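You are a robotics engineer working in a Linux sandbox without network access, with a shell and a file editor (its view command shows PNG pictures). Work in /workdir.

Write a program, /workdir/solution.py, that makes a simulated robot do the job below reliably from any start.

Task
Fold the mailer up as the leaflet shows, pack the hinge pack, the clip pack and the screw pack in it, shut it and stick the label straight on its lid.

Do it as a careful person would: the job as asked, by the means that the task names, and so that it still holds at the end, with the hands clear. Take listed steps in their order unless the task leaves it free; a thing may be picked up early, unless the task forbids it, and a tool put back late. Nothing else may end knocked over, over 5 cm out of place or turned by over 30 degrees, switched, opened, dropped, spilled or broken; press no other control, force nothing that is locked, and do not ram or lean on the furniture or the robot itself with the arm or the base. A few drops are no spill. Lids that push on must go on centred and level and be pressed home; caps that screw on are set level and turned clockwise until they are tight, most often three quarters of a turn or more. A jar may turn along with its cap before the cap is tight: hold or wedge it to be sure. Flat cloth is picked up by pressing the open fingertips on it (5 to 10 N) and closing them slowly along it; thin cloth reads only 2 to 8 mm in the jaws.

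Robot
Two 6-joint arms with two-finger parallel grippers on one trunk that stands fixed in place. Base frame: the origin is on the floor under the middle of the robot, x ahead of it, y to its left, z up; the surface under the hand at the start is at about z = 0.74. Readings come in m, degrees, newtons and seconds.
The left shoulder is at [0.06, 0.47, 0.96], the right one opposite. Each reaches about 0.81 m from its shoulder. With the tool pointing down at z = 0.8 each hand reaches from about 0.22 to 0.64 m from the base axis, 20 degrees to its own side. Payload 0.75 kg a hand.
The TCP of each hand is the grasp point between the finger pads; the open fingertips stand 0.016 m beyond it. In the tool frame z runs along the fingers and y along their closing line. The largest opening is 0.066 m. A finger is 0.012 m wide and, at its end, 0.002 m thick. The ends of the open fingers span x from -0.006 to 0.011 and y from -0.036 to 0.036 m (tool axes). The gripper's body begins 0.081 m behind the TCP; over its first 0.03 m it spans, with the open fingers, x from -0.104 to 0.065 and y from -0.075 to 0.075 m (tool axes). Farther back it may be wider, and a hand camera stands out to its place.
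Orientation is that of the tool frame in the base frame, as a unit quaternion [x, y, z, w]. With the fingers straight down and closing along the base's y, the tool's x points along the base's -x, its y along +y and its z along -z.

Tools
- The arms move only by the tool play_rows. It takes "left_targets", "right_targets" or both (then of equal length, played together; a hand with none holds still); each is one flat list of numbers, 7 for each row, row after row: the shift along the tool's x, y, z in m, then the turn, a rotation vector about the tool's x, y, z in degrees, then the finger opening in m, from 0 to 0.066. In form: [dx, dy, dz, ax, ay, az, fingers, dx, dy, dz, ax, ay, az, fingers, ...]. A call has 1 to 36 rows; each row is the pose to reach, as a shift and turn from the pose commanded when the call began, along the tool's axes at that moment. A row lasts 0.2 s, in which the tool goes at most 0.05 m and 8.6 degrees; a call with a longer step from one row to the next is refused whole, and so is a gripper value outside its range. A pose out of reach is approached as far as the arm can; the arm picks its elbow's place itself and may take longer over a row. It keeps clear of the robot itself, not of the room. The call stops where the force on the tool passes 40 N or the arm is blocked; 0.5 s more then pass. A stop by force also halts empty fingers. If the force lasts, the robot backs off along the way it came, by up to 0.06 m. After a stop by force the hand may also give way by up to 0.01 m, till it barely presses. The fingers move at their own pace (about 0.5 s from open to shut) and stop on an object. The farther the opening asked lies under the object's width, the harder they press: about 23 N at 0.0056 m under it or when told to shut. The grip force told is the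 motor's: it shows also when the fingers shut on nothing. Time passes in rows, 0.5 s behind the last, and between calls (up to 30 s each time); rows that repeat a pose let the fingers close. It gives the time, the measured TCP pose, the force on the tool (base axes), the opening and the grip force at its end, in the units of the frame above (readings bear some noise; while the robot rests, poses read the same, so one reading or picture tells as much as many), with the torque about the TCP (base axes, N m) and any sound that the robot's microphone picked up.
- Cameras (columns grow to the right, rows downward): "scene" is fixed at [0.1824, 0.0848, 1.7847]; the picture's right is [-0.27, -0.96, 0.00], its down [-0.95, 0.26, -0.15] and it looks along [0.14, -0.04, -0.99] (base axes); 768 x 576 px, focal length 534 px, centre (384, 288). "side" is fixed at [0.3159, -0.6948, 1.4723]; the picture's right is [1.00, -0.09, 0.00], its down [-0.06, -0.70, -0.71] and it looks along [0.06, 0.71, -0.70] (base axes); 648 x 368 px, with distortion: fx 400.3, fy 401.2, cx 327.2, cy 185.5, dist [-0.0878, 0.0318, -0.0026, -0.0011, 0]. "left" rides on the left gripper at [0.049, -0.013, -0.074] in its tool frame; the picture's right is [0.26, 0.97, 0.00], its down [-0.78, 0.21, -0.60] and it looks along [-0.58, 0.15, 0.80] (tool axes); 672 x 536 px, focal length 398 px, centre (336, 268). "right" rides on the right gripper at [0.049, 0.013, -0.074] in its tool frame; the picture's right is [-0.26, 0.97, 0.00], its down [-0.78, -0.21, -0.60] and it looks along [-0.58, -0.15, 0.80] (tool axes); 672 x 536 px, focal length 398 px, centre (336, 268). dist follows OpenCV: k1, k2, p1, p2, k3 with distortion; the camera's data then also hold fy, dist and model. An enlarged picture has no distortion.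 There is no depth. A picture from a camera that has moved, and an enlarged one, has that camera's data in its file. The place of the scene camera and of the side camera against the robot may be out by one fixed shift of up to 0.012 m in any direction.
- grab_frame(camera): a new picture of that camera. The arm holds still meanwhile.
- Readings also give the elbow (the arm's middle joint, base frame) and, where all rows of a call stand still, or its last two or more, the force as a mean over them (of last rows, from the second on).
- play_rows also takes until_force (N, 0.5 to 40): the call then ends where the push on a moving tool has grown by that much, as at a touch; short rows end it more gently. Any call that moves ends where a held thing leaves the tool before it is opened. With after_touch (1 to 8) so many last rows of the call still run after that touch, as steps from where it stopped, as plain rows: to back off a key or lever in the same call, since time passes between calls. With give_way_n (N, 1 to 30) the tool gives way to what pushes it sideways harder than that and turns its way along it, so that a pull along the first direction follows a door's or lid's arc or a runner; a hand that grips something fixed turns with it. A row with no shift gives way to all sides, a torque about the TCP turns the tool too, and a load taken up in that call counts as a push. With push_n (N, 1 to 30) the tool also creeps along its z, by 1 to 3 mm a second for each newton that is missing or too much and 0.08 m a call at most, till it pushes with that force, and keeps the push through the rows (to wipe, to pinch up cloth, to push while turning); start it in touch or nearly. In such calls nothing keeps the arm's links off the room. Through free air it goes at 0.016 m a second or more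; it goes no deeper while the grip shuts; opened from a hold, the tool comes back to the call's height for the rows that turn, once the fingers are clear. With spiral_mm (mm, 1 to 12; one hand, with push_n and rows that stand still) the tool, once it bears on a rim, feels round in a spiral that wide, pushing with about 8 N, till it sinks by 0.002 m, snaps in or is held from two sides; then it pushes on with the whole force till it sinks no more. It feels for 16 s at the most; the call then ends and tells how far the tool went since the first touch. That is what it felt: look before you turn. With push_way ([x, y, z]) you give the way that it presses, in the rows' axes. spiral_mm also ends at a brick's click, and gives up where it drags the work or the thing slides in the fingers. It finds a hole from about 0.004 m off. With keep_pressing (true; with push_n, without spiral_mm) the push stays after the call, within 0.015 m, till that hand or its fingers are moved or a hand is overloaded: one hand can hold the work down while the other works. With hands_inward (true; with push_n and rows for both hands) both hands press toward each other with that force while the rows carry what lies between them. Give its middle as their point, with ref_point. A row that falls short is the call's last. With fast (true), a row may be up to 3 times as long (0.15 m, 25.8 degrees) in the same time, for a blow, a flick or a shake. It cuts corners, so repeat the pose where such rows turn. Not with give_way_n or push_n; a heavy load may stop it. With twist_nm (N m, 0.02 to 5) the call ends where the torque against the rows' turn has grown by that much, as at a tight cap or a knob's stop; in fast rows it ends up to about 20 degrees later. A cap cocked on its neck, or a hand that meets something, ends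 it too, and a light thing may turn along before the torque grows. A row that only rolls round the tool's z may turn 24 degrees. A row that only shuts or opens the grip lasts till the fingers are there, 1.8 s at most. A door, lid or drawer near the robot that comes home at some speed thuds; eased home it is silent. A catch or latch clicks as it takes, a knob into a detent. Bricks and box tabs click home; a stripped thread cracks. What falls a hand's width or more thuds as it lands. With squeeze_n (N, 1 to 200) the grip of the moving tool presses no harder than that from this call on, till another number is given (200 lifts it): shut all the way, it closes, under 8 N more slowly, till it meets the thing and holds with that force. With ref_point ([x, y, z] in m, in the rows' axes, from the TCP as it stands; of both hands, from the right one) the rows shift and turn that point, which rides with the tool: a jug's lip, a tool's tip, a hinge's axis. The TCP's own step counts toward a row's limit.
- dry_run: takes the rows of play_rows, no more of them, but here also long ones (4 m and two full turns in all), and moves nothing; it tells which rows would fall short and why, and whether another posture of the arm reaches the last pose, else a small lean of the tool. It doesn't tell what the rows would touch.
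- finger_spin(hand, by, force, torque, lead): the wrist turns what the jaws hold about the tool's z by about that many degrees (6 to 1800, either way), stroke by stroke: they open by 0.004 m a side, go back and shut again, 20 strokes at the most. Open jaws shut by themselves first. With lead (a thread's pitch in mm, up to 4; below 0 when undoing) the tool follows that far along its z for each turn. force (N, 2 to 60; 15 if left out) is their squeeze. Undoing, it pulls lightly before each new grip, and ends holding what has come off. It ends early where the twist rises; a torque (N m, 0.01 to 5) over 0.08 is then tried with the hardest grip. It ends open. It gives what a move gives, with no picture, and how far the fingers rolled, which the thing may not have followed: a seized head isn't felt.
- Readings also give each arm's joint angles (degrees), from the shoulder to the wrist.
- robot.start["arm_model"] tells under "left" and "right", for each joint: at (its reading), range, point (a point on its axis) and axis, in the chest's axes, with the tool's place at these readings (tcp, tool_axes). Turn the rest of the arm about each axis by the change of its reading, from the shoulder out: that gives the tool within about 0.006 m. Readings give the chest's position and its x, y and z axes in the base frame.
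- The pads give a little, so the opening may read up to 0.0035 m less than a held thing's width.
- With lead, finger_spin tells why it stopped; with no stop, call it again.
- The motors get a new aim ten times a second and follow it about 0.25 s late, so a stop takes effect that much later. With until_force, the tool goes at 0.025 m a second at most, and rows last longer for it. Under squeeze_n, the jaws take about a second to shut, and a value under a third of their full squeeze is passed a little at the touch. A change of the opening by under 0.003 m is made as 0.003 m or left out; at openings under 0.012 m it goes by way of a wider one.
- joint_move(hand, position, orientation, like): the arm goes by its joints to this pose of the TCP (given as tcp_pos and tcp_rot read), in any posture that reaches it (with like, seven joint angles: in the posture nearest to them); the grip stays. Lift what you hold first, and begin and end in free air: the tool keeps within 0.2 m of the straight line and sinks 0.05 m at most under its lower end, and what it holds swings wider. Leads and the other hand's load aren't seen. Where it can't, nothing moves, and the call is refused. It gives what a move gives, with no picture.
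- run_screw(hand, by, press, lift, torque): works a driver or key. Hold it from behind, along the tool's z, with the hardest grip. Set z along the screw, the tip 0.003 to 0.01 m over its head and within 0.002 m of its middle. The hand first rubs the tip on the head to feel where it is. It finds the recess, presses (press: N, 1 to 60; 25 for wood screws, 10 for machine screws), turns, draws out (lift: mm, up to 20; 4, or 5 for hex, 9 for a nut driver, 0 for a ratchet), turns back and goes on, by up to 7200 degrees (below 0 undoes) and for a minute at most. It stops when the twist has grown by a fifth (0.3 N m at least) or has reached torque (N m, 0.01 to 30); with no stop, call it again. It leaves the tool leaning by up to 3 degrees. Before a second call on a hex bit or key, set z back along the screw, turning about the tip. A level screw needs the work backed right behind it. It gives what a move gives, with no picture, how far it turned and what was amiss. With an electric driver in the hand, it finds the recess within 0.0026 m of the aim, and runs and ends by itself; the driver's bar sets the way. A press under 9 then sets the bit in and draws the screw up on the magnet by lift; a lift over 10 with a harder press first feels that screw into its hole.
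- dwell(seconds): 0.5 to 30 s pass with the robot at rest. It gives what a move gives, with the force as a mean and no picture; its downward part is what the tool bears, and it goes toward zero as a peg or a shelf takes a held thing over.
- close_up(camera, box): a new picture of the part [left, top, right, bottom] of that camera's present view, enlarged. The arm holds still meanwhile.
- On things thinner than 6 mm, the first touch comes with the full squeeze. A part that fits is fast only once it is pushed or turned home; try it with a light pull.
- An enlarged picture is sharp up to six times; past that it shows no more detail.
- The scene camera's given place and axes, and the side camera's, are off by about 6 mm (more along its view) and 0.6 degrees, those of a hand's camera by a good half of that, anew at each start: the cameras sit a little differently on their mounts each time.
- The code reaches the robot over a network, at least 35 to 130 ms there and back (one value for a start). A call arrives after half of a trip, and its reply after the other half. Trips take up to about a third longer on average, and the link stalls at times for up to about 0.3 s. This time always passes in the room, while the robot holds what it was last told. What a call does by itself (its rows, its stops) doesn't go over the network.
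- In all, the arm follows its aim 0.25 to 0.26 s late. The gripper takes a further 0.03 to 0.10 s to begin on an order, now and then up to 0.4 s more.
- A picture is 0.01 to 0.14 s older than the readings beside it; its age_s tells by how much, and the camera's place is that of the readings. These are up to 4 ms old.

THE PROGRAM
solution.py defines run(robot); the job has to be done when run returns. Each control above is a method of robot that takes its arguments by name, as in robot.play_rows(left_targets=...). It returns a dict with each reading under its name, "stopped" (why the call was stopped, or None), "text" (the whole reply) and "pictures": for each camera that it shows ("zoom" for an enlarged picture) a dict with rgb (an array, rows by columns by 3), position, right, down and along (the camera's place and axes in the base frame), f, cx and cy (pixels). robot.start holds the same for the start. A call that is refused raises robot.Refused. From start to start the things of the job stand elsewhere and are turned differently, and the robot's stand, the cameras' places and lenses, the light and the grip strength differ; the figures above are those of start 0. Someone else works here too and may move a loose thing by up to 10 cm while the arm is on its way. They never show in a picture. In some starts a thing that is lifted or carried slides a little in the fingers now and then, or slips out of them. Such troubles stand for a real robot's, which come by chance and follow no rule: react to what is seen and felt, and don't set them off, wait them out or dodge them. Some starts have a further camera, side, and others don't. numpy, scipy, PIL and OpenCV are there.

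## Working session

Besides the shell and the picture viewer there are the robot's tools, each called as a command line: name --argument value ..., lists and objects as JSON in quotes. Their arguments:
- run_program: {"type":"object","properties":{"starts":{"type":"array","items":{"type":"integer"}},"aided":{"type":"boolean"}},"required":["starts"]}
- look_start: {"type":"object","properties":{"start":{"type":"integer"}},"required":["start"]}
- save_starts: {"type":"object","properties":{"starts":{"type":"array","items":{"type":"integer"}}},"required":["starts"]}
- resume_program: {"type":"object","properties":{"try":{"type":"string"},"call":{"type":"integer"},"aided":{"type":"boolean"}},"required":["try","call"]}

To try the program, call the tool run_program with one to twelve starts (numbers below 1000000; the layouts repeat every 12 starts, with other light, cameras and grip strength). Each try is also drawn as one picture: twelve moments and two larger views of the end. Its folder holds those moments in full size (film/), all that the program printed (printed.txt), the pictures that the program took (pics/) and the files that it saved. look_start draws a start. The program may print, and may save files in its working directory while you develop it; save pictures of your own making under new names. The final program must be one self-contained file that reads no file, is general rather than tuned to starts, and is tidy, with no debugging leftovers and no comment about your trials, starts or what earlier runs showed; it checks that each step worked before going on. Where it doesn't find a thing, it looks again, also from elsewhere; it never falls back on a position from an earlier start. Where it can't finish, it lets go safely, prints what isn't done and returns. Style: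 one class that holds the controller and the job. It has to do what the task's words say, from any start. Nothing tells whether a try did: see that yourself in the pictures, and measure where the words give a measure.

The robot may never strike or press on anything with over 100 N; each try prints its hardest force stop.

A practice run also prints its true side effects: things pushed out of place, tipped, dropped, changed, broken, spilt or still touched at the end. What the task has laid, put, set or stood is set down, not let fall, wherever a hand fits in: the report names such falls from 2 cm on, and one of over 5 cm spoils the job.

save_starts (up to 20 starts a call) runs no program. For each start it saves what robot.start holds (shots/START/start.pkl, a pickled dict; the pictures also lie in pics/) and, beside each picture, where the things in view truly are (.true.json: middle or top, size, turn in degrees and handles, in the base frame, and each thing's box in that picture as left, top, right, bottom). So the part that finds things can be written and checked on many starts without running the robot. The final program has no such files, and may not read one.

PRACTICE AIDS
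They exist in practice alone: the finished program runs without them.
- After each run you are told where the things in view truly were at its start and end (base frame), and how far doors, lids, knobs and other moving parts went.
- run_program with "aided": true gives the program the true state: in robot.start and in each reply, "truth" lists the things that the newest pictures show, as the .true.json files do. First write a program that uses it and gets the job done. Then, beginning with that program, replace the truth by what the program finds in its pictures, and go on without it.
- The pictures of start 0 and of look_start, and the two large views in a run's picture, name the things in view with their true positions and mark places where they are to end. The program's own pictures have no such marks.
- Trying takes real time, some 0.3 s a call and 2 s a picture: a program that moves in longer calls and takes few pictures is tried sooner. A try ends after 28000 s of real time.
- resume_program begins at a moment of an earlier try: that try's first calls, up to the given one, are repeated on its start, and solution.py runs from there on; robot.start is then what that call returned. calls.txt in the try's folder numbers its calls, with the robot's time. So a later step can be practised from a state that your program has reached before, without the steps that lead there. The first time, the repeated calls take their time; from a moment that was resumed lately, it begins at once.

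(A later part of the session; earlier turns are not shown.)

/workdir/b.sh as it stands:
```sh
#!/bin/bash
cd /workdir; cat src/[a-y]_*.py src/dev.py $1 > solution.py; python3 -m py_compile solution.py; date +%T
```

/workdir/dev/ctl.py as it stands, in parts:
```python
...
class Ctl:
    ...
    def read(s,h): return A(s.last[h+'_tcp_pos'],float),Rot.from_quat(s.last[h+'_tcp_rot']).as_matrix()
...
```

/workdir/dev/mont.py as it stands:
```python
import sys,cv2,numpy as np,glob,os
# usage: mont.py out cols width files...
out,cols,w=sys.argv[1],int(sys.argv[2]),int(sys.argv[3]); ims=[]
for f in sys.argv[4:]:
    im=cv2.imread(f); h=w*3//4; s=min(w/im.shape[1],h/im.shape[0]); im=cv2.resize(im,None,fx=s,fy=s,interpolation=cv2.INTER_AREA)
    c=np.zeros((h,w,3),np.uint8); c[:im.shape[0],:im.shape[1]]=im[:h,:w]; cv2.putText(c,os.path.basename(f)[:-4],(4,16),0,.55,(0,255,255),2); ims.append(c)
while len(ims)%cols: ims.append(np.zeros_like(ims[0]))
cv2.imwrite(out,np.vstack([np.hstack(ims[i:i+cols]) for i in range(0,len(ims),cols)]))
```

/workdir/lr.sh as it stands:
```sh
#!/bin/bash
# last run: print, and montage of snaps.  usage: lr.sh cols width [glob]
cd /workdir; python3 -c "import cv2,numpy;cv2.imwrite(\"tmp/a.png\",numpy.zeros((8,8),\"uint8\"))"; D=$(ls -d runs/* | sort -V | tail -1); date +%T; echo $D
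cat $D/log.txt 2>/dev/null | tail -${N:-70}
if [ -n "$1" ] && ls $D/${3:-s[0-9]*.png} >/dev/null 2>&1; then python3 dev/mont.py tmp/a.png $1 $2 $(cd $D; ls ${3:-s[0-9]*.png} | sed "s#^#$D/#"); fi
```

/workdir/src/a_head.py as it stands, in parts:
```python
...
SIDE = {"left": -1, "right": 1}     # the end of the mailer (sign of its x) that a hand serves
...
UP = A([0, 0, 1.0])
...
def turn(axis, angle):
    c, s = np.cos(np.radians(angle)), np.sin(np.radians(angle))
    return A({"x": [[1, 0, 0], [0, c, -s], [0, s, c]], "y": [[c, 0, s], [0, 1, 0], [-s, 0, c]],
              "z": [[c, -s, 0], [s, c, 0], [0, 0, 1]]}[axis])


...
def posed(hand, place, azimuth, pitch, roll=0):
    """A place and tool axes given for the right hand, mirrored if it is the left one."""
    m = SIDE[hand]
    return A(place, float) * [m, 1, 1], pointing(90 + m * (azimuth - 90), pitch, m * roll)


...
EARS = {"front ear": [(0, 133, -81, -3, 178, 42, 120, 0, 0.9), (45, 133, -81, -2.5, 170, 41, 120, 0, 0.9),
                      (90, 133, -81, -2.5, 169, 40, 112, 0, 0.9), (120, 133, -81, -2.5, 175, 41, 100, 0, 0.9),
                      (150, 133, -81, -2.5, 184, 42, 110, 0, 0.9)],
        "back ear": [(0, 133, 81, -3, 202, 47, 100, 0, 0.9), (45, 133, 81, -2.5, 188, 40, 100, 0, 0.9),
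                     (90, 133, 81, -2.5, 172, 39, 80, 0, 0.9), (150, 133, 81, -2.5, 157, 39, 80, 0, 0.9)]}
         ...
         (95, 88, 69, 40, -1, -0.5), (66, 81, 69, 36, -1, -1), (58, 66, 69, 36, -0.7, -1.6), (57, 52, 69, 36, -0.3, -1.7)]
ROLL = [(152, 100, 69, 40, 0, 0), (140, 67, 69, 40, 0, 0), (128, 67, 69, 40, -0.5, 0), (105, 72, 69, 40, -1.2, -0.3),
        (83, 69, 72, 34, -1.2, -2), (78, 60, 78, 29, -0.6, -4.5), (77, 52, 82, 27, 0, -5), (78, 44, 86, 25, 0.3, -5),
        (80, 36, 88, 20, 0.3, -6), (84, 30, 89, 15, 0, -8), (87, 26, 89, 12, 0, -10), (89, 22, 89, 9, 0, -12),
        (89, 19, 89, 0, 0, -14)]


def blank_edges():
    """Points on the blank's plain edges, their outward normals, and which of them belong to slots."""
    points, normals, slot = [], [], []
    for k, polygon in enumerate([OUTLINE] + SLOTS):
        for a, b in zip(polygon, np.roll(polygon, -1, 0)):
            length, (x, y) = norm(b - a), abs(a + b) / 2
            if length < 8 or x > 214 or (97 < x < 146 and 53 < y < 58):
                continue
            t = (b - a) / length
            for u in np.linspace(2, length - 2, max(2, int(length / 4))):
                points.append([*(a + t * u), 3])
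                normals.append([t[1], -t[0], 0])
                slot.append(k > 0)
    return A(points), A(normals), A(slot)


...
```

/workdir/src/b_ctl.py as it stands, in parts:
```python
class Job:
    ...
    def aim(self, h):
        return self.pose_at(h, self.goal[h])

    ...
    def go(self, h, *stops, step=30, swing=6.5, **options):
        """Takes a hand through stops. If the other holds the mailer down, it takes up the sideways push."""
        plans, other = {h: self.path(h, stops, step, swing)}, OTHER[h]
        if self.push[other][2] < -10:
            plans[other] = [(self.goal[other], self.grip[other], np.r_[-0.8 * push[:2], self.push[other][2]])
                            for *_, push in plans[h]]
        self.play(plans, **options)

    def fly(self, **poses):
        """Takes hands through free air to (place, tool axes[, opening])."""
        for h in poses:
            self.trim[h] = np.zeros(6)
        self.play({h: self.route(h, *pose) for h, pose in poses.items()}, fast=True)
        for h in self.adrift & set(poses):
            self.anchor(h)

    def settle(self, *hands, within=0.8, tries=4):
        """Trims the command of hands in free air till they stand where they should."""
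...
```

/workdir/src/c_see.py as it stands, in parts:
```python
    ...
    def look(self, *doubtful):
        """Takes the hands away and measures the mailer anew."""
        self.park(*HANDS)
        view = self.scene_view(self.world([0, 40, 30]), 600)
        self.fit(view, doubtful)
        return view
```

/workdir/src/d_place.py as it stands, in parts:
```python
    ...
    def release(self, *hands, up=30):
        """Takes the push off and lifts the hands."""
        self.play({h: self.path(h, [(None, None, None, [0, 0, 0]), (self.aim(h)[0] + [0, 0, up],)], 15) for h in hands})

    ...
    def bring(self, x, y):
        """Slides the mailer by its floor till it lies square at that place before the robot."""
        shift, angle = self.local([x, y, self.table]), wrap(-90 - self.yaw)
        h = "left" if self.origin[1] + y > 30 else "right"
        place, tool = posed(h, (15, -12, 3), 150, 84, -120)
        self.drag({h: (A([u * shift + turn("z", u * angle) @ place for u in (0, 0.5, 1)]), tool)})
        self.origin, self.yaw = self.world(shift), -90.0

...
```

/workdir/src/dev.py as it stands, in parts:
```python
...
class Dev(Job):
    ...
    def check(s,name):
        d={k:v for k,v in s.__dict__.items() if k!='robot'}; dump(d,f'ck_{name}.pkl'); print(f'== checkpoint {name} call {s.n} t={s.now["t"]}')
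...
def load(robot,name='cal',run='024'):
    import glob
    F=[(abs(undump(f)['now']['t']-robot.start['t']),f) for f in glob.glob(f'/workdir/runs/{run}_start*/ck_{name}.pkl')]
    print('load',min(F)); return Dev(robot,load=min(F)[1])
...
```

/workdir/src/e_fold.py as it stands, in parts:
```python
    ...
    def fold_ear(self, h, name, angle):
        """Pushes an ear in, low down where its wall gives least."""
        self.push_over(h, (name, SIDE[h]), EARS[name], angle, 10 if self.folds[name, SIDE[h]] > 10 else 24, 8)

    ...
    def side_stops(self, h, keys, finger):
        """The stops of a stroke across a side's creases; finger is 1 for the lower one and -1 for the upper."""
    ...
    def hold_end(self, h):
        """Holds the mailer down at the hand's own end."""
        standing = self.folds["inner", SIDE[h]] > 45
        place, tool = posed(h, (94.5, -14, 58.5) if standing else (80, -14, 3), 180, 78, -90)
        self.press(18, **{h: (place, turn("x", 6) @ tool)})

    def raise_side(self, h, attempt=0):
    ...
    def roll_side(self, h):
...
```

```bash
cd /workdir; cat src/e_fold.py src/dev.py
```

```text
    # ------------------------------------------------------------------ ways of folding
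    def give(self, h, way):
        """How many mm the fingertips yield to each newton along that way."""
        axes, points, tip, _ = chain(h, self.goal[h])
        levers = np.cross(axes, tip - points) @ turn("z", self.yaw) @ way
        return (levers ** 2 / STIFFNESS).sum() / 1000

    def swing(self, h, stops, within=1.5, most=5):
        """Follows stops along a flap's arc, then pushes on along it till the fingertips are at the last one."""
        self.go(h, *stops, step=10)
        way, push, more = unit(stops[-1][0] - stops[-2][0]), self.push[h], 0
        for _ in range(5):
            short = -self.lag(h) @ way
            if abs(short) < within or more >= most:
                break
            more = min(most, more + 0.8 * short / self.give(h, way))
            print('  more', round(short, 1), round(more, 1))
            self.go(h, (None, None, None, push + more * way), (None,))

    def stroke(self, h, panel, keys, angle, push=1):
        """The stop of a stroke at that angle of the panel's crease."""
        keys = A(keys, float)
        x, y, z, azimuth, pitch, roll, opening, force = (np.interp(angle, keys[:, 0], column) for column in keys.T[1:])
        point, tool = posed(h, (x, y, z), azimuth, pitch, roll)
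        axes, shift, _ = panels({**self.folds, panel: angle})[panel]
        across = tool[:, 1] * np.sign(tool[2, 1])
        return axes @ point + shift + opening / 2 * across, tool, opening, push * force * axes[:, 2]

    def fold(self, h, panel, keys, start, end, step=5):
        """Takes a panel from its rest to that angle, holds it while the crease sets and lets it spring back."""
        self.swing(h, [self.stroke(h, panel, keys, a, np.clip((a - start) / 30, 0, 1))
                       for a in np.linspace(start, end, 2 + int((end - start) / step))])
        self.call("dwell", seconds=9)
        self.show('held', h); self.ang()
        rest = SET * end
        self.go(h, *[self.stroke(h, panel, keys, a, max(0, a - rest) / (end - rest))
                     for a in np.arange(end, rest - 15, -8)], step=15)
        self.folds[panel] = rest
        if panel in ("front", "back") and end > 140:        # the flat ears were bent back on the side walls
            self.folds.update({(panel + " ear", side): -20.0 for side in (-1, 1)})

    def push_over(self, h, panel, keys, end, lead, step=5):
        """Folds a panel with shut fingers that come up behind it from `lead` away."""
        start = self.folds[panel] - 4
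        place, tool, _, push = self.stroke(h, panel, keys, start)
        place = place - lead * unit(push)
        self.fly(**{h: (place - 70 * tool[:, 2], tool, 0)})
        self.go(h, (place,), step=20)
        self.settle(h, within=2.5)
        self.fold(h, panel, keys, start, end, step)
        self.back_off(h, 70)

    def crank(self, h, edge, tool, radius, angle, force, lift, aside=0):
        """Lifts a flat flap by its edge: the lower pad is pushed against it and takes it along on its arc."""
        across = tool[:, 1] * np.sign(tool[2, 1])
        edge, inward = edge + 33 * across, unit(across * [1, 1, 0])
        self.fly(**{h: (edge - 9 * inward + 30 * UP, tool, 66)})
        for force in force * A([1, 1.1, 1.2]):
            self.go(h, (edge - 9 * inward + 6 * UP,), step=13)
            self.settle(h, within=1.2)
            self.go(h, (edge - 8 * inward,), (None, None, None, -4 * UP), step=3)
            foot = edge + self.lag(h)[2] * UP
            self.go(h, *[(foot - 8 * (1 - u) * inward, None, None, 3 * u * inward - 1.5 * UP) for u in (0.25, 0.5, 0.75, 1)])
            self.go(h, (None, None, None, 3 * inward - 5 * UP), (None,))
            self.go(h, (None, None, None, force * (inward + aside) - 4 * UP), (None, None, None, force * (inward + aside)))
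            met, top, stops = self.lag(h) @ inward, np.radians(angle), []
            if met > 9:
                raise Trouble("the finger missed a flap's edge")
            for a in np.r_[1.5 / radius, np.linspace(3 / radius, top, int(radius * top / 2.5))]:
                radial, along = np.cos(a) * inward - np.sin(a) * UP, np.cos(a) * UP + np.sin(a) * inward
                stops.append((foot + (max(met, 0) + radius) * inward - radius * radial, None, None,
                              force * min(1, 1.75 - 1.5 * a) * (radial + aside) + lift * min(4 * a, 1) * along))
            self.go(h, *stops)
            slipped = self.lag(h) @ radial > 8
            print('crank', force, (foot - edge)[2].round(1), round(met, 1), self.lag(h), slipped)
            self.go(h, (None, None, None, 0 * UP), (self.aim(h)[0] * UP + (edge - 9 * inward) * [1, 1, 0],), step=15)
            if not slipped:
                return
        raise Trouble("a flap keeps slipping off the finger")

    def back_off(self, h, length=60):
        """Draws a hand back along its fingers."""
        place, tool = self.aim(h)
        self.go(h, (None, None, None, 0 * UP), (place - length * tool[:, 2],))

    # ------------------------------------------------------------------ the walls
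    def lift_back(self, attempt):
        """Gets a finger under the left wing and turns lid and back wall up like a page."""
        self.press(22, right=(A([70, 180, 3.0]), pointing(170, 60)))
        self.crank("left", *posed("left", (132.7, 180, 0), 180, 82, 90), 45, 32, 4.5 + attempt, 1.3)
        self.release("right")
        self.press(22, right=(A([25, -22, 6.0]), pointing(90, 55), 66))
        place, tool = self.stroke("left", "back", PAGE, 0)[:2]
        self.go("left", (place + [-30, 0, -2], tool), step=15)
        self.settle("left")
        self.go("left", (place + [-26, 0, -8.5],), (place + [-3, 0, -8.5], None, None, [0.6, 0, 0]), step=4)
        self.fold("left", "back", PAGE, 0, 88)
        self.folds["wing", -1] = 13
        self.back_off("left")
        self.release("right")

    def crease_back(self, angle):
        """Pushes the raised lid over from behind, so that the back wall is left standing."""
        self.press(22, right=(A([202, -10, 6.0]), pointing(180, 84, 180), 66))
        if self.folds["back"] < 66:
            self.push_over("left", "back", BACK, 128, 7)
        self.push_over("left", "back", BACK_LOW, angle, 8)
        self.release("right")

    def raise_front(self, angle, attempt=0):
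        """Lifts the front wall by its edge if it lies flat, and pushes it over so that it is left standing."""
        self.press(22, right=(A([71, 22, 3.0]), pointing(174, 45, 93)))
        if self.folds["front"] < 15:
            self.crank("left", *posed("left", (-57, -109, 0), 90, 79, 90), 55, 45, 6.5, 2.4, A([0.1, 0, 0]))
            self.folds["front"] = 22
            self.ang('cranked')
        start = max(24, self.folds["front"] - 7)
        place, tool = self.stroke("left", "front", FRONT, start)[:2]
        self.fly(left=(place + [0, -13, 45], tool, 66))
        self.go("left", (place + [0, -13, 0],), step=15)
        self.settle("left")
        self.go("left", (place,), step=5)
        self.fold("left", "front", FRONT, start, angle)
        self.go("left", (self.aim("left")[0] + [0, -5, 50],))
        self.release("right", up=15)

    def fold_ear(self, h, name, angle):
        """Pushes an ear in, low down where its wall gives least."""
        self.push_over(h, (name, SIDE[h]), EARS[name], angle, 10 if self.folds[name, SIDE[h]] > 10 else 24, 8)

    def nudge(self, h, wall):
        """Pushes a wall upright again; folding an ear leans it outward."""
        stops = [self.stroke(h, wall, NUDGE[wall], angle, 0.5) for angle in range(62, 101, 4)]
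        place, tool = stops[0][:2]
        self.fly(**{h: (place - 60 * tool[:, 2], tool, 0)})
        self.go(h, *stops, (None,), (None,), step=15)
        self.show('nudged', h); self.ang()
        self.go(h, *[(*stop[:3], 0 * UP) for stop in stops[-3::-2]], step=15)
        self.back_off(h)

    def side_stops(self, h, keys, finger):
        """The stops of a stroke across a side's creases; finger is 1 for the lower one and -1 for the upper."""
        stops = []
        for x, z, pitch, opening, push_x, push_z in keys:
            place, tool = posed(h, (x, -17, z), 180, pitch, -90)
            tool = turn("x", 5) @ tool
            stops.append((place + finger * opening / 2 * tool[:, 1] * np.sign(-SIDE[h] * tool[0, 1]), tool, opening,
                          A([SIDE[h] * push_x, 0, push_z])))
        return stops

    def hold_end(self, h):
        """Holds the mailer down at the hand's own end."""
        standing = self.folds["inner", SIDE[h]] > 45
        place, tool = posed(h, (94.5, -14, 58.5) if standing else (80, -14, 3), 180, 78, -90)
        self.press(18, **{h: (place, turn("x", 6) @ tool)})

    def raise_side(self, h, attempt=0):
        self.crank(h, *posed(h, (212.7, -8, 0), 180, 82, -90), 59, 45, 4 + attempt, 1.1)
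        self.snap('cranked')
        stops = self.side_stops(h, RAISE, 1)
        self.go(h, *stops[:2], step=15)
        self.settle(h, within=1.5)
        self.go(h, *stops[2:], step=8)
        self.call("dwell", seconds=5)
        self.snap('raised')
        self.go(h, *[(*stop[:3], 0 * UP) for stop in stops[:-4:-1]], (stops[-5][0] + 35 * UP,), step=15)

    def roll_side(self, h):
        stops = self.side_stops(h, ROLL, -1)
        self.fly(**{h: stops[0][:3]})
        self.go(h, *stops[1:8], step=7)
        self.ang()
        for stop in stops[8:]:
            self.go(h, stop, step=3, squeeze_n=4)
            self.ang()
        self.go(h, (None, None, 30, 0 * UP), (None,), (self.aim(h)[0] + 60 * UP,))

import pickle, os, time, traceback
np.set_printoptions(precision=2, suppress=True, linewidth=200)
def print(*a):
    with open('log.txt', 'a') as f: f.write(' '.join(map(str, a)) + '\n')
def _enc(o):
    if isinstance(o,View): return {'__view__':{k:v for k,v in vars(o).items() if k!='soft'}}
    if isinstance(o,dict): return {k:_enc(v) for k,v in o.items()}
    if isinstance(o,(list,tuple)): return type(o)(_enc(v) for v in o)
    return o
def _dec(o):
    if isinstance(o,dict):
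        if '__view__' in o:
            v=View.__new__(View); v.__dict__.update(o['__view__']); v.soft=cv2.GaussianBlur(v.rgb.astype(np.float32),(0,0),0.7); return v
        return {k:_dec(v) for k,v in o.items()}
    if isinstance(o,(list,tuple)): return type(o)(_dec(v) for v in o)
    return o
def dump(o,p): pickle.dump(_enc(o),open(p,'wb'))
def undump(p): return _dec(pickle.load(open(p,'rb')))
AB={'left':'L','right':'R','front':'f','back':'b','outer':'o','inner':'i','wall':'w','top':'t','ear':'e'}
class Dev(Job):
    def __init__(s, robot, load=None):
        s.T={}; s.n=0; s.k=0; s.t0=time.time()
        if load:
            s.folds={}; s.room=ROOM; s.__dict__.update(undump(load)); s.folds={**dict.fromkeys(list(PANELS)[1:],0.),**s.folds}; s.robot=robot; s.k=0; s.trace=0; s.t0=time.time()
        else:
            super().__init__(robot); s.cams=dict(robot.start['pictures'])
            for t in robot.start.get('truth') or []: s.T[t['name']]=dict(t,t=0)
    def call(s,name,**a):
        r=super().call(name,**a); s.n+=1
        for t in r.get('truth') or []: s.T[t['name']]=dict(t,t=s.now['t'])
        if r.get('stopped'): print('STOP',s.n,r['stopped'])
        for l in r.get('text','').split('\n'):
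            if name not in ('grab_frame','close_up') and l.strip() and not l.startswith(('t:','left_','right_','left joints','right joints','chest','truth','stops so far','stopped in')): print('TEXT',s.n,s.now['t'],l[:200])
        return r
    def play(s,plans,*a,**k):
        for h,p in plans.items():
            Q=A([r[0] for r in p])
            if abs(Q[:,4]).min()<18 and not k.get('fast'): print('near singular',s.n,h,Q[abs(Q[:,4]).argmin()].round())
        try: super().play(plans,*a,**k)
        finally:
            if getattr(s,'trace',0) and not k.get('fast'):
                print(f"   {s.n} t={s.now['t']:.1f} "+' | '.join(f"{h[0]} p={s.pose(h)[0].round(1)} e={s.lag(h).round(1)} F={s.push[h].round(1)} op={s.opening(h):.0f}" for h in HANDS if h in plans or norm(s.push[h])>0))
    def check(s,name):
        d={k:v for k,v in s.__dict__.items() if k!='robot'}; dump(d,f'ck_{name}.pkl'); print(f'== checkpoint {name} call {s.n} t={s.now["t"]}')
    def show(s,tag,*hs):
        for h in hs:
            p,R=s.pose(h); a,Ra=s.aim(h)
            print(f"{tag} t={s.now['t']} {h[0]} p={np.round(p,1)} err={np.round(p-a,1)} rot={np.round(rotvec(R@Ra.T),1)} op={s.opening(h):.1f}")
    def snap(s,name,cams=('scene',),at=(0,30,30),size=420):
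        s.k+=1
        for c in cams:
            if c in HANDS: p=s.call('grab_frame',camera=c)['pictures'][c]
            else:
                C=View(s.cams[c]); P=s.world(at); u,v=C.pixel(P); hh,ww=C.rgb.shape[:2]
                w=min(size*C.f/norm(P-C.place)/2,ww/2,hh/2*4/3); h=w*.75; u=np.clip(u,w,ww-w); v=np.clip(v,h,hh-h)
                p=s.call('close_up',camera=c,box=[int(u-w),int(v-h),int(u+w),int(v+h)])['pictures']['zoom']
            cv2.imwrite(f's{s.k:02d}_{name}_{c}.png'.replace(' ','_'),p['rgb'][:,:,::-1])
        s.state(name)
    def state(s,tag=''):
        o=[]
        for n,t in sorted(s.T.items()):
            if 'now' in t and t['t']>=s.now['t']-.01 and abs(t['now'])>.5: o.append(''.join(AB.get(w,w) for w in n.split()[1:])+f"={t['now']:.0f}")
        m=s.T.get('mailer')
        if m: print('  ##',tag,'box',np.round(s.local(A(m['centre'])*1000)),round(wrap(m['yaw']-s.yaw)),'tilt',m['tilt'],'' if m['t']>=s.now['t']-.01 else '(old)',' '.join(o))
def run(robot):
    try: main(robot)
    except Exception: print(traceback.format_exc())
def lower(place,tool,g):
    y=tool[:,1]*np.sign(tool[2,1]); return A(place,float)+y*(g/2+2)
def _ang(s,tag=''):
    s.call('grab_frame',camera='scene'); s.state(tag)
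Dev.ang=_ang
def _angle(s,name):
    s.call('grab_frame',camera='scene'); t=s.T.get('mailer '+name)
    return round(t['now'],1) if t and t['t']>=s.now['t']-.01 else None
Dev.angle=_angle
NAMES={'front':'front wall','back':'back wall','lid':'lid','tuck':'tuck flap'}
for m_,n_ in ((-1,'left'),(1,'right')):
    for k_,t_ in (('front ear','front ear'),('back ear','back ear'),('wing','lid wing'),('outer','outer wall'),('top','wall top'),('inner','inner wall')): NAMES[k_,m_]=n_+' '+t_
def _true(s): return {k:s.T['mailer '+n]['now'] for k,n in NAMES.items() if 'mailer '+n in s.T and s.T['mailer '+n]['t']>=s.now['t']-.01}
Dev.true=_true
def _keep(s,name,view,doubt=()):
    s.k+=1; cv2.imwrite(f's{s.k:02d}_{name}.png',view.rgb[:,:,::-1])
    dump(dict(doubt=doubt,view=view,T=s.T,true=s.true(),origin=s.origin,yaw=s.yaw,folds=dict(s.folds),table=s.table),f'g{s.k:02d}_{name}.pkl')
Dev.keep=_keep
def load(robot,name='cal',run='024'):
    import glob
    F=[(abs(undump(f)['now']['t']-robot.start['t']),f) for f in glob.glob(f'/workdir/runs/{run}_start*/ck_{name}.pkl')]
    print('load',min(F)); return Dev(robot,load=min(F)[1])
def _look(j,*doubt):
    j.park(*HANDS); v=j.scene_view(j.world([0,40,30]),600); j.call("grab_frame",camera="scene"); name='_'.join(map(nm,doubt))[:30] or 'look'; j.keep(name,v,doubt)
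    q=j.fit(v,doubt); j.state(name); T=j.true()
    print('     fit',round(q,3),j.origin[:2].round(1),round(j.yaw,1),' '.join(f"{nm(k)}={a:.0f}"+(f"({T[k]:.0f})" if k in T else '') for k,a in j.folds.items() if abs(a)>2 or abs(T.get(k,0))>2))
    return v
Dev.look=_look
def nm(k): return k if isinstance(k,str) else k[0].replace(' ear','E')+'LR'[k[1]>0]
```

```bash
cd /workdir; cat src/c_cal.py; cat dev/e22.py dev/e23.py dev/e24.py
```

```text
    # ------------------------------------------------------------------ cameras and calibration
    def scene_view(self, middle=None, width=None):
        """A picture of the scene camera; with a middle (base frame), enlarged to that width there."""
        if middle is None:
            view = View(self.call("grab_frame", camera="scene")["pictures"]["scene"])
        else:
            size = A(self.scene.rgb.shape[1::-1])
            half = size / 2 * min(1, width * self.scene.f / norm(middle - self.scene.place) / size[0])
            at = np.clip(self.scene.pixel(middle), half, size - half)
            box = [int(v) for v in (*(at - half), *(at + half))]
            view = View(self.call("close_up", camera="scene", box=box)["pictures"]["zoom"])
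        view.told = view.place, view.axes
        view.place, view.axes = view.place + self.scene_fix[:3], rotation(self.scene_fix[3:]) @ view.axes
        return view

    def hand_view(self, h):
        view = View(self.call("grab_frame", camera=h)["pictures"][h])
        place, tool = self.reading(h)
        view.hand, view.joints = h, self.joints(h)
        view.seat = (view.place - place) @ tool, tool.T @ view.axes
        return self.seat(view)

    def seat(self, view, own=False):
        """Puts a hand camera where it truly is, in the base frame or in that of its own fingertips."""
        place, tool = (np.zeros(3), np.eye(3)) if own else self.true_pose(view.hand, view.joints)
        mount = self.mount[view.hand]
        view.place, view.axes = place + tool @ (view.seat[0] + mount[:3]), tool @ rotation(mount[3:]) @ view.seat[1]
        return view

    def plan_view(self, view, height, pitch=3.0):
        """The picture as a map of a level plane; gives it with the base coordinates of its pixels."""
        grid = np.stack([*np.meshgrid(np.arange(100, 800, pitch), np.arange(-600, 650, pitch), indexing="ij")], -1)
        at = view.pixel(np.dstack([grid, np.full(grid.shape[:2], height)])).astype(np.float32) - 0.5
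        return cv2.remap(view.soft, at[..., 0], at[..., 1], cv2.INTER_LINEAR), grid

    @staticmethod
    def cardness(rgb):
        """From 0 to 1: how much a colour looks like brown card."""
        r, g, b = np.moveaxis(rgb, -1, 0)
        warmth, hue = (r - b) / (r + b + 10), (g - b) / (np.maximum(r - b, 0) + 3)
        return np.clip((warmth - 0.07) / 0.08, 0, 1) * (warmth < 0.62) * (hue > 0.25) * (hue < 1.0)

    def seek_blank(self):
        """Finds the flat blank anywhere on the table; gives its frame as (x, y, yaw)."""
        colours, grid = self.plan_view(self.scene_view(), self.table + 3, 4.0)
        card = cv2.copyMakeBorder(self.cardness(colours).astype(np.float32) - 0.5, *[72] * 4, cv2.BORDER_CONSTANT, value=-0.5)
        best = (-1,)
        for yaw in range(0, 360, 3):
            shape = np.zeros((145, 145), np.uint8)
            corners = (OUTLINE @ turn("z", yaw)[:2, :2].T / 4 + 72)[:, ::-1]
            cv2.fillPoly(shape, [np.round(corners * 16).astype(np.int32)], 1, shift=4)
            pattern = 2.0 * shape - cv2.dilate(shape, np.ones((9, 9), np.uint8))
            _, score, _, (j, i) = cv2.minMaxLoc(cv2.matchTemplate(card, pattern.astype(np.float32), cv2.TM_CCORR))
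            best = max(best, (2 * score / abs(pattern).sum(), *grid[i, j], yaw))
        if best[0] < 0.55:
            raise Trouble("the blank is not to be seen")
        return A(best[1:])

    def blank_marks(self, view, frame, table, reach, hidden=None):
        """Edge points of the flat blank as a picture shows them: which, at what pixel, normal and weight."""
        axes = turn("z", frame[2])
        points, outward = EDGE @ axes.T + [frame[0], frame[1], table], EDGE_OUT @ axes.T
        brown = view.soft[..., 0] - view.soft[..., 2]
        at, normal, fall = view.edges(brown, points, np.cross([0, 0, 1], outward), outward, reach, hidden)
        good = (fall > 0.25 * np.percentile(brown, 85)) & ((points - view.place) @ view.axes[:, 2] > 20)
        good &= ~EDGE_SLOT | (reach <= 8)
        facing = ((view.place - points) * outward).sum(1) / norm(view.place - points) > 0.15
        return good, at[good], normal[good], np.where(facing, 0.3, 1.0)[good]

    @staticmethod
    def blank_misfit(view, frame, table, marks):
        good, at, normal, weight = marks
        points = EDGE[good] @ turn("z", frame[2]).T + [frame[0], frame[1], table]
        return weight * ((view.pixel(points) - at) * normal).sum(1)

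    def find_blank(self):
        """Sets the mailer's frame from the scene camera's view of the flat blank; gives that view."""
        frame = self.seek_blank()
        view = self.scene_view(A([*frame[:2], self.table]) + turn("z", frame[2]) @ [0, 50, 0], 660)
        for reach in (16, 8, 4, 3):
            marks = self.blank_marks(view, frame, self.table, reach)
            frame = least_squares(lambda x: self.blank_misfit(view, x, self.table, marks), frame,
                                  loss="cauchy", f_scale=reach / 6).x
        self.origin, self.yaw = A([*frame[:2], self.table]), wrap(frame[2])
        return view

    @staticmethod
    def finger_points(opening, back):
        """Corners of both fingers so far behind their ends: [finger, inner or outer, -x or +x side]."""
        half, thick, slope_in, slope_out, slope_low, slope_high = FINGER
        back = A(back, float)[:, None, None, None]
        x = A([-half, half]) + back * A([-slope_low, slope_high])
        y = A([-1, 1])[:, None, None] * (opening / 2 + A([[0], [thick]]) + back * A([[slope_in], [slope_out]]))
        return np.stack(np.broadcast_arrays(x, y, -back), -1)

    def finger_edges(self, opening):
        """Points, directions and outward ways of the fingers' outline as their own camera sees it."""
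        c = self.finger_points(opening, np.r_[0, np.linspace(3, 28, 12)])
        points, along, outward = [], [], []
        for k in (0, 1):
            for line, out in ((c[1:, k, 1, 1], c[1:, k, 1, 1] - c[1:, k, 0, 0]),
                              (c[1:, k, 0, 0], c[1:, k, 0, 0] - c[1:, k, 1, 1]),
                              (np.linspace(*c[0, k, 0], 12)[2:-2], A([[0, 1 - 2 * k, 1.0]] * 8))):
                points += [line]
                along += [np.gradient(line, axis=0)]
                outward += [0.1 * out]
        return map(np.vstack, (points, along, outward))

    def finger_mask(self, view, margin):
        """The part of a hand camera's picture that its open fingers hide."""
        mask = np.zeros(view.rgb.shape[:2], np.uint8)
        self.seat(view, own=True)
        corners = self.finger_points(66, [0, 55])
        for k in (0, 1):
            hull = cv2.convexHull(view.pixel(corners[:, k].reshape(-1, 3)).clip(-9999, 9999).astype(np.int32))
            cv2.fillConvexPoly(mask, hull, 1)
        self.seat(view)
        return cv2.dilate(mask, np.ones((2 * margin + 1,) * 2, np.uint8))

    def finger_marks(self, views, reach):
        view = self.seat(views[0], own=True)
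        dark = -np.mean([v.soft[..., 0] for v in views], 0)
        at, normal, fall = view.edges(dark, *self.finger_edges(66), reach)
        return at, normal * (fall > 8)[:, None]

    def finger_misfit(self, view, marks):
        points = next(self.finger_edges(66))
        return ((self.seat(view, own=True).pixel(points) - marks[0]) * marks[1]).sum(1)

    def survey(self):
        """Pictures of the blank by both hand cameras."""
        views = []
        for h in HANDS:
            for pose in SURVEY:
                place, tool = posed(h, pose[3:], *pose[:3])
                self.fly(**{h: (self.local([*HOME, TABLE] + turn("z", -90) @ place), turn("z", -90 - self.yaw) @ tool, 66)})
                self.call("dwell", seconds=0.5)
                views.append(self.hand_view(h))
            self.park(h)
        return views

    def fit_mount(self, views):
        """Fits a hand camera's place to the outline of its fingers; gives their edge marks."""
        h = views[0].hand

        def misfit(mount):
            self.mount[h] = mount
            return np.r_[self.finger_misfit(views[0], marks), mount / ARM_SPREAD[15:]]

        for reach in (30, 15, 6, 3):
            marks = self.finger_marks(views, reach)
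            self.mount[h] = least_squares(misfit, self.mount[h], loss="cauchy", f_scale=max(1, reach / 6)).x
        return self.finger_marks(views, 3)

    def calibrate(self, views):
        """Fits the errors of the arms, the camera mounts and the blank's frame to the hand cameras' pictures."""
        own = {h: [v for v in views if v.hand == h] for h in HANDS}
        fingers = {h: self.fit_mount(own[h]) for h in HANDS}
        hidden = {h: self.finger_mask(own[h][0], 7) for h in HANDS}
        spread = np.r_[12, 12, 1, 1.5, ARM_SPREAD, ARM_SPREAD]
        prior = np.r_[self.origin[:2], self.yaw, TABLE, np.zeros(42)]
        x = np.concatenate([prior[:4]] + [part[h] for h in HANDS for part in (self.zero, self.shift, self.wrist, self.mount)])

        def adopt(x):
            for h, errors in zip(HANDS, x[4:].reshape(2, -1)):
                self.zero[h], self.shift[h], self.wrist[h], self.mount[h] = np.split(errors, [6, 9, 15])

        def misfits(x):
            adopt(x)
            return ([3 * self.finger_misfit(own[h][0], fingers[h]) for h in HANDS]
                    + [self.blank_misfit(self.seat(v), x[:3], x[3], m) for v, m in zip(views, marks)])

        for reach in (60, 40, 24, 14, 8, 5, 4):
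            adopt(x)
            marks = [self.blank_marks(self.seat(v), x[:3], x[3], reach, hidden[v.hand]) for v in views]
            scale, leeway = max(reach / 5, 1), spread * (1 if reach < 20 else np.r_[[1] * 4, [*[1] * 6, *[0.2] * 9, *[1] * 6] * 2])
            for _ in range(4):
                error = np.concatenate(misfits(x))
                slope = A([(np.concatenate(misfits(x + 0.01 * e)) - error) / 0.01 for e in np.eye(len(x))]).T
                weight = 1 / (1 + (error / scale) ** 2) / (4 * scale) ** 2
                x = x - np.linalg.solve(slope.T * weight @ slope + np.diag(leeway ** -2.0),
                                        slope.T @ (weight * error) + (x - prior) / leeway ** 2)
        self.fit_error = [abs(e) for e in misfits(x)[2:]]
        self.table, self.origin, self.yaw = x[3], x[[0, 1, 3]], wrap(x[2])
        return all(sum((e < 2).sum() for e, v in zip(self.fit_error, views) if v.hand == h) > 400 for h in HANDS)

    def fix_scene(self, view):
        """Shifts and turns the scene camera so that it sees the blank where the hands do."""
        frame, (place, axes), x = [*self.origin[:2], self.yaw], view.told, self.scene_fix

        def misfit(x):
            view.place, view.axes = place + x[:3], rotation(x[3:]) @ axes
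            return np.r_[self.blank_misfit(view, frame, self.table, marks), 4 * x / [8, 8, 9, 0.5, 0.5, 0.5]]

        for reach in (45, 20, 8, 4, 3):
            marks = self.blank_marks(view, frame, self.table, reach)
            x = least_squares(misfit, x, loss="soft_l1", f_scale=max(1, reach / 6)).x
            misfit(x)
        self.scene_fix = x

def main(robot):
    j=load(robot,'walls','057'); s=j
    j.folds.update({(n,m):-20 for n in EARS for m in (-1,1)})
    j.hold_end('right')
    for n in EARS: j.fold_ear('left',n,149)
    j.check('ears')
    j.nudge('left','back'); j.ang('after'); j.nudge('left','front'); j.ang('after'); j.check('nudged')
    j.raise_side('left'); j.ang('rest'); j.check('raised')
    j.trace=1; j.roll_side('left'); j.trace=0
    j.release('right',up=80); j.folds.update({(k,-1):90 for k in('outer','top','inner')})
    j.look(); j.check('left')
def main(robot):
    j=load(robot,'raised','059'); s=self=j; h='left'
    j.trace=1
    R=ROLL[:7]+[(76,44,86,26,0.3,-4),(74,30,88,27,0.3,-4),(71,12,89,30,0.3,-4),(72,12,89,28,0,0)]
    stops = self.side_stops(h, R, -1)
    self.fly(**{h: stops[0][:3]})
    self.go(h, *stops[1:8], step=7); self.ang()
    for st in stops[8:]:
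        self.go(h, st, step=4); self.ang()
    for x,o in ((78,21),(83,16),(87,12),(89,9),(89,6)):
        st=self.side_stops(h, [(x,12,89,o,0,0)], -1)[0]
        self.go(h, st,(None,), squeeze_n=20); self.ang()
    self.go(h,(None,None,0),(None,),squeeze_n=5); self.ang()
    for f in (6,12,16):
        self.go(h,(None,None,0,-f*UP),(None,)); self.ang()
    self.go(h, (None, None, 30, 0 * UP), (None,), (self.aim(h)[0] + 70 * UP,))
    self.ang('let go')
    place,tool=posed(h,(93,-14,60),180,80,-90)
    self.go(h,(place+12*UP,turn('x',5)@tool,0),step=15); self.settle(h)
    self.go(h,(place,),step=4); self.ang()
    for f in (5,10,15,20,26):
        self.go(h,(place-2*UP,None,None,-f*UP),(None,)); self.ang()
    self.release(h,up=60); self.ang()
    j.trace=0
    j.release('right',up=80); j.folds.update({(k,-1):90 for k in('outer','top','inner')})
    j.look(); j.check('left')
def main(robot):
    j=load(robot,'walls','057'); s=self=j; h='left'
    j.hold_end('right'); j.ang('held'); j.trace=1
    panel=('front ear',-1); keys=EARS['front ear']
    start = self.folds[panel] - 18
    place, tool = self.stroke(h, panel, keys, start)[:2]
    self.fly(**{h: (place - 70 * tool[:, 2], tool, 0)}); j.ang('flown')
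    self.go(h, (place,), step=20); j.ang('in')
    self.settle(h, within=2); j.snap('start',size=300,at=(-110,-50,30))
    for a in range(-30,150,14):
        self.go(h,self.stroke(h, panel, keys, a, np.clip((a - start) / 30, 0, 1)),step=5); j.ang(a)
```

```bash
cd /workdir; python3 - <<'E'
import re
p='src/a_head.py'; s=open(p).read()
old=s[s.index("ROLL = ["):s.index("def blank_edges")]
new='''ROLL = [(152, 100, 69, 40, 0, 0), (140, 67, 69, 40, 0, 0), (128, 67, 69, 40, -0.5, 0), (105, 72, 69, 40, -1.2, -0.3),
        (83, 69, 72, 34, -1.2, -2), (78, 60, 78, 29, -0.6, -4.5), (77, 52, 82, 27, 0, -5), (76, 44, 86, 26, 0.3, -4),
        (74, 30, 88, 27, 0.3, -4), (71, 12, 89, 30, 0.3, -4), (72, 12, 89, 28, 0, 0)]
PINCH = [(x, 12, 89, opening, 0, 0) for x, opening in ((78, 21), (83, 16), (87, 12), (89, 9), (89, 6))]


'''
s=s.replace(old,new); open(p,'w').write(s)
p='src/e_fold.py'; s=open(p).read()
old=s[s.index("    def roll_side"):]
new='''    def roll_side(self, h):
        """Turns the inner wall over and down, and pinches it to the outer wall till its tabs are over the slots."""
        stops = self.side_stops(h, ROLL, -1)
        self.fly(**{h: stops[0][:3]})
        self.go(h, *stops[1:8], step=7)
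        self.ang()
        self.go(h, *stops[8:], step=4)
        self.ang()
        for stop in self.side_stops(h, PINCH, -1):
            self.go(h, stop, (None,), squeeze_n=20)
        self.ang()
        self.go(h, (None, None, 0), (None,), squeeze_n=5)
        self.go(h, (None, None, 0, -16 * UP), (None,), (None,))
        self.ang()
        self.go(h, (None, None, 30, 0 * UP), (None,), (self.aim(h)[0] + 70 * UP,))
        self.folds.update({(name, SIDE[h]): 90.0 for name in ("front ear", "back ear", "outer", "top", "inner")})

    def lock_side(self, h):
        """Presses on a rolled wall so that its tabs click into the floor."""
        place, tool = posed(h, (93, -14, 60), 180, 80, -90)
        self.go(h, (place + 12 * UP, turn("x", 5) @ tool, 0), step=15)
        self.settle(h)
        self.go(h, (place,), (place - 2 * UP, None, None, -16 * UP), (None,), step=4)
        self.ang()
        self.release(h, up=60)

'''
s=s.replace(old,new); open(p,'w').write(s)
E
cat > dev/e25.py <<'E'
def main(robot):
    j=load(robot,'left','061'); s=j
    j.folds.update({(n,1):-20 for n in EARS})
    j.bring(380,40); j.look(); j.check('moved')
    j.hold_end('left'); j.ang('held')
    for n in EARS: j.fold_ear('right',n,149); j.ang(n)
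    j.check('ears')
    j.raise_side('right'); j.ang('rest'); j.check('raised')
    j.roll_side('right'); j.ang('rolled'); j.lock_side('right')
    j.release('left',up=80)
    j.look(); j.check('right')
E
./b.sh dev/e25.py; grep -n "heard" runs/061_start4/log.txt
```

```text
09:32:34
41:TEXT 363 539.7 heard: click, click
```

resume_program --try "061_start4" --call 378 --aided true

```text
start 4: the program ran to its end; ended at 672 s after 60 calls; force stops 1, the hardest at 40 N; side effects: pk mailer right side is still touched; pk mailer right inner is still touched; pk mailer left roll is still touched; picture: runs/062_start4/film.png
truly, at the start (base frame, m): mailer middle [0.445, 0.052, 0.741], turned 132.0 degrees; hinge pack middle [0.326, 0.297, 0.748], turned 48.0 degrees; mailer inside top [0.442, 0.049, 0.743], turned 132.0 degrees; clip pack middle [0.466, 0.257, 0.748], turned -32.0 degrees; screw pack middle [0.52, 0.369, 0.748], turned -151.0 degrees; label middle [0.499, -0.4, 0.815], turned -89.0 degrees; mailer right inner wall middle [0.32, 0.191, 0.741], turned to 0.0 degrees (shut 90.0, open 0.0); mailer right wall top middle [0.34, 0.169, 0.741], turned to 0.0 degrees (shut 90.0, open 0.0); mailer lid middle [0.324, -0.056, 0.741], turned to -0.0 degrees (shut 90.0, open 0.0); mailer right outer wall middle [0.361, 0.146, 0.741], turned to -0.0 degrees (shut 90.0, open 0.0); mailer back wall middle [0.384, -0.002, 0.741], turned to -0.0 degrees (shut 90.0, open 0.0); mailer right front ear middle [0.425, 0.194, 0.741], turned to -0.0 degrees (shut 90.0, open 0.0); mailer left lid wing middle [0.395, -0.136, 0.741], turned to 0.0 degrees (shut 90.0, open 0.0); mailer tuck flap middle [0.268, -0.107, 0.741], turned to -0.0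 degrees (shut 90.0, open 0.0); mailer left back ear middle [0.464, -0.09, 0.741], turned to 0.0 degrees (shut 90.0, open 0.0); mailer right lid wing middle [0.252, 0.023, 0.741], turned to 0.0 degrees (shut 90.0, open 0.0)
truly, at the end (base frame, m): mailer middle [0.38, 0.048, 0.741], turned -91.0 degrees; hinge pack middle [0.326, 0.297, 0.748], turned 48.0 degrees; mailer inside top [0.384, 0.048, 0.743], turned -91.0 degrees; clip pack middle [0.466, 0.257, 0.748], turned -32.0 degrees; screw pack middle [0.52, 0.369, 0.748], turned -151.0 degrees; label middle [0.499, -0.4, 0.815], turned -89.0 degrees; mailer right wall top middle [0.378, -0.046, 0.797], turned to 74.1 degrees (shut 90.0, open 0.0); mailer left wall top middle [0.382, 0.143, 0.797], turned to 80.8 degrees (shut 90.0, open 0.0); mailer right inner wall middle [0.379, -0.018, 0.787], turned to 40.2 degrees (shut 90.0, open 0.0); mailer right front ear middle [0.345, -0.035, 0.767], turned to 119.4 degrees (shut 90.0, open 0.0); mailer right outer wall middle [0.378, -0.05, 0.769], turned to 91.1 degrees (shut 90.0, open 0.0); mailer left inner wall middle [0.382, 0.139, 0.771], turned to 98.4 degrees (shut 90.0, open 0.0); mailer left front ear middle [0.352, 0.144, 0.767], turned to 89.5 degrees (shut 90.0, open 0.0); mailer left outer wall middle [0.382, 0.147, 0.769], turned to 89.6 degrees (shut 90.0, open 0.0); mailer right back ear middle [0.411, -0.039, 0.768], turned to 110.0 degrees (shut 90.0, open 0.0); mailer left back ear middle [0.413, 0.143, 0.768], turned to 89.5 degrees (shut 90.0, open 0.0)
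truly, parts that move: mailer right inner wall turns from 90 (shut) to 0 (open) degrees: 0 at the start, 0 to 40.3 on the way, 40.2 at the end; mailer right wall top turns from 90 (shut) to 0 (open) degrees: 0 at the start, -0.1 to 93.7 on the way, 74.1 at the end; mailer lid turns from 90 (shut) to 0 (open) degrees: -0 at the start, -0.3 to -0 on the way, -0.1 at the end; mailer right outer wall turns from 90 (shut) to 0 (open) degrees: -0 at the start, -0 to 91.1 on the way, 91.1 at the end; mailer back wall turns from 90 (shut) to 0 (open) degrees: -0 at the start, -0 to 89 on the way, 89 at the end; mailer right front ear turns from 90 (shut) to 0 (open) degrees: -0 at the start, -27.3 to 163 on the way, 119.4 at the end; mailer left lid wing turns from 90 (shut) to 0 (open) degrees: 0 at the start, 0 to 10 on the way, 10 at the end; mailer tuck flap turns from 90 (shut) to 0 (open) degrees: -0 at the start, -0 to 0.1 on the way, 0.1 at the end
```

```bash
cd /workdir; N=90 ./lr.sh 3 600
```

```text
09:36:47
runs/062_start4
load (0.10000000000002274, '/workdir/runs/061_start4/ck_left.pkl')
  ## look box [-5.  2.  1.] 0 tilt 0  Lbe=90 Lfe=90 Liw=99 Llidwing=10 Low=90 Lwt=80
     fit 0.983 [376.7  39.3] -92.4 front=90 back=88 frontEL=89(90) frontER=-20 backEL=89(90) backER=-20 wingL=13(10) outerL=90(90) topL=90(80) innerL=90(99)
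== checkpoint moved call 390 t=571.5
  ## held box [-5.  2.  3.] 0 tilt 1  bw=89 fw=88 Lbe=90 Lfe=90 Liw=99 Llidwing=10 Low=90 Lwt=80
  more -2.4 -0.3
  more -3.1 -0.6
  more -3.1 -0.9
  more -3.0 -1.3
held t=600.8 r p=[ 65.3 -30.3  27.8] err=[-0.1  1.1 -0.8] rot=[ 0.1 -0.1  0.1] op=0.0
  ##  box [-6.  1.  4.] 0 tilt 2  fw=88 Lbe=90 Lfe=90 Liw=99 Llidwing=10 Low=90 Lwt=80 Rfe=151
  ## front ear box [-6.  1.  3.] 0 tilt 1  Lbe=90 Lfe=90 Liw=99 Llidwing=10 Low=90 Lwt=80 Rfe=91
held t=625.3 r p=[65.7 33.  28.1] err=[ 0.3  0.9 -1.1] rot=[-0.1 -0.2 -0.2] op=0.0
  ##  box [-6.  1.  2.] 0 tilt 0  Lbe=90 Lfe=90 Liw=99 Llidwing=10 Low=90 Lwt=81 Rbe=149 Rfe=91
  ## back ear box [-6.  1.  4.] 0 tilt 1  Lbe=90 Lfe=90 Liw=99 Llidwing=10 Low=90 Lwt=81
== checkpoint ears call 415 t=629.4
crank 4.0 -1.3 -4.4 [ 0.89 -1.8  -0.83] False
  ## cranked box [-6.  1.  2.] 0 tilt 0  Lbe=90 Lfe=90 Liw=98 Llidwing=10 Low=90 Lwt=81 Rfe=91 Rwt=8
  ## raised box [-9.  2.  1.] 1 tilt 0  fw=88 Lbe=90 Lfe=90 Liw=98 Low=90 Lwt=81 Rfe=91 Riw=14 Row=86 Rwt=94
  ## rest box [-9.  2.  2.] 1 tilt 0  Lbe=90 Lfe=90 Liw=98 Llidwing=10 Low=90 Lwt=81 Rfe=91 Riw=6 Rwt=53
== checkpoint raised call 434 t=662.8
  ##  box [-9.  2.  1.] 1 tilt 0  Lbe=90 Lfe=90 Liw=98 Low=90 Lwt=81 Rbe=89 Rfe=118 Riw=15 Row=87 Rwt=92
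STOP 438 stopped in row 10 (right hand): the force on the tool passed its limit at 40 N (the readings are from after the stop); the commanded pose is now the measured one
Traceback (most recent call last):
  File "solution.py", line 1173, in run
    try: main(robot)
         ~~~~^^^^^^^
  File "solution.py", line 1212, in main
    j.roll_side('right'); j.ang('rolled'); j.lock_side('right')
    ~~~~~~~~~~~^^^^^^^^^
  File "solution.py", line 1087, in roll_side
    self.go(h, *stops[8:], step=4)
    ~~~~~~~^^^^^^^^^^^^^^^^^^^^^^^
  File "solution.py", line 498, in go
    self.play(plans, **options)
    ~~~~~~~~~^^^^^^^^^^^^^^^^^^
  File "solution.py", line 1146, in play
    try: super().play(plans,*a,**k)
         ~~~~~~~~~~~~^^^^^^^^^^^^^^
  File "solution.py", line 490, in play
    raise Trouble(reply["stopped"] or "a hand fell short of its way")
<run_path>.Trouble: stopped in row 10 (right hand): the force on the tool passed its limit at 40 N (the readings are from after the stop); the commanded pose is now the measured one
```

```bash
cd /workdir; ls runs/062_start4 runs/062_start4/film; N=5 ./lr.sh 3 600
```

```text
runs/062_start4:
calls.txt
ck_ears.pkl
ck_moved.pkl
ck_raised.pkl
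film
film.png
g01_look.pkl
log.txt
pics
printed.txt
s01_look.png
s02_cranked_scene.png
s03_raised_scene.png
solution.py

runs/062_start4/film:
00_508s.png
01_534s.png
02_553s.png
03_572s.png
04_578s.png
05_601s.png
06_625s.png
07_629s.png
08_663s.png
09_663s.png
10_669s.png
11_672s.png
09:43:55
runs/062_start4
         ~~~~~~~~~~~~^^^^^^^^^^^^^^
  File "solution.py", line 490, in play
    raise Trouble(reply["stopped"] or "a hand fell short of its way")
<run_path>.Trouble: stopped in row 10 (right hand): the force on the tool passed its limit at 40 N (the readings are from after the stop); the commanded pose is now the measured one
```

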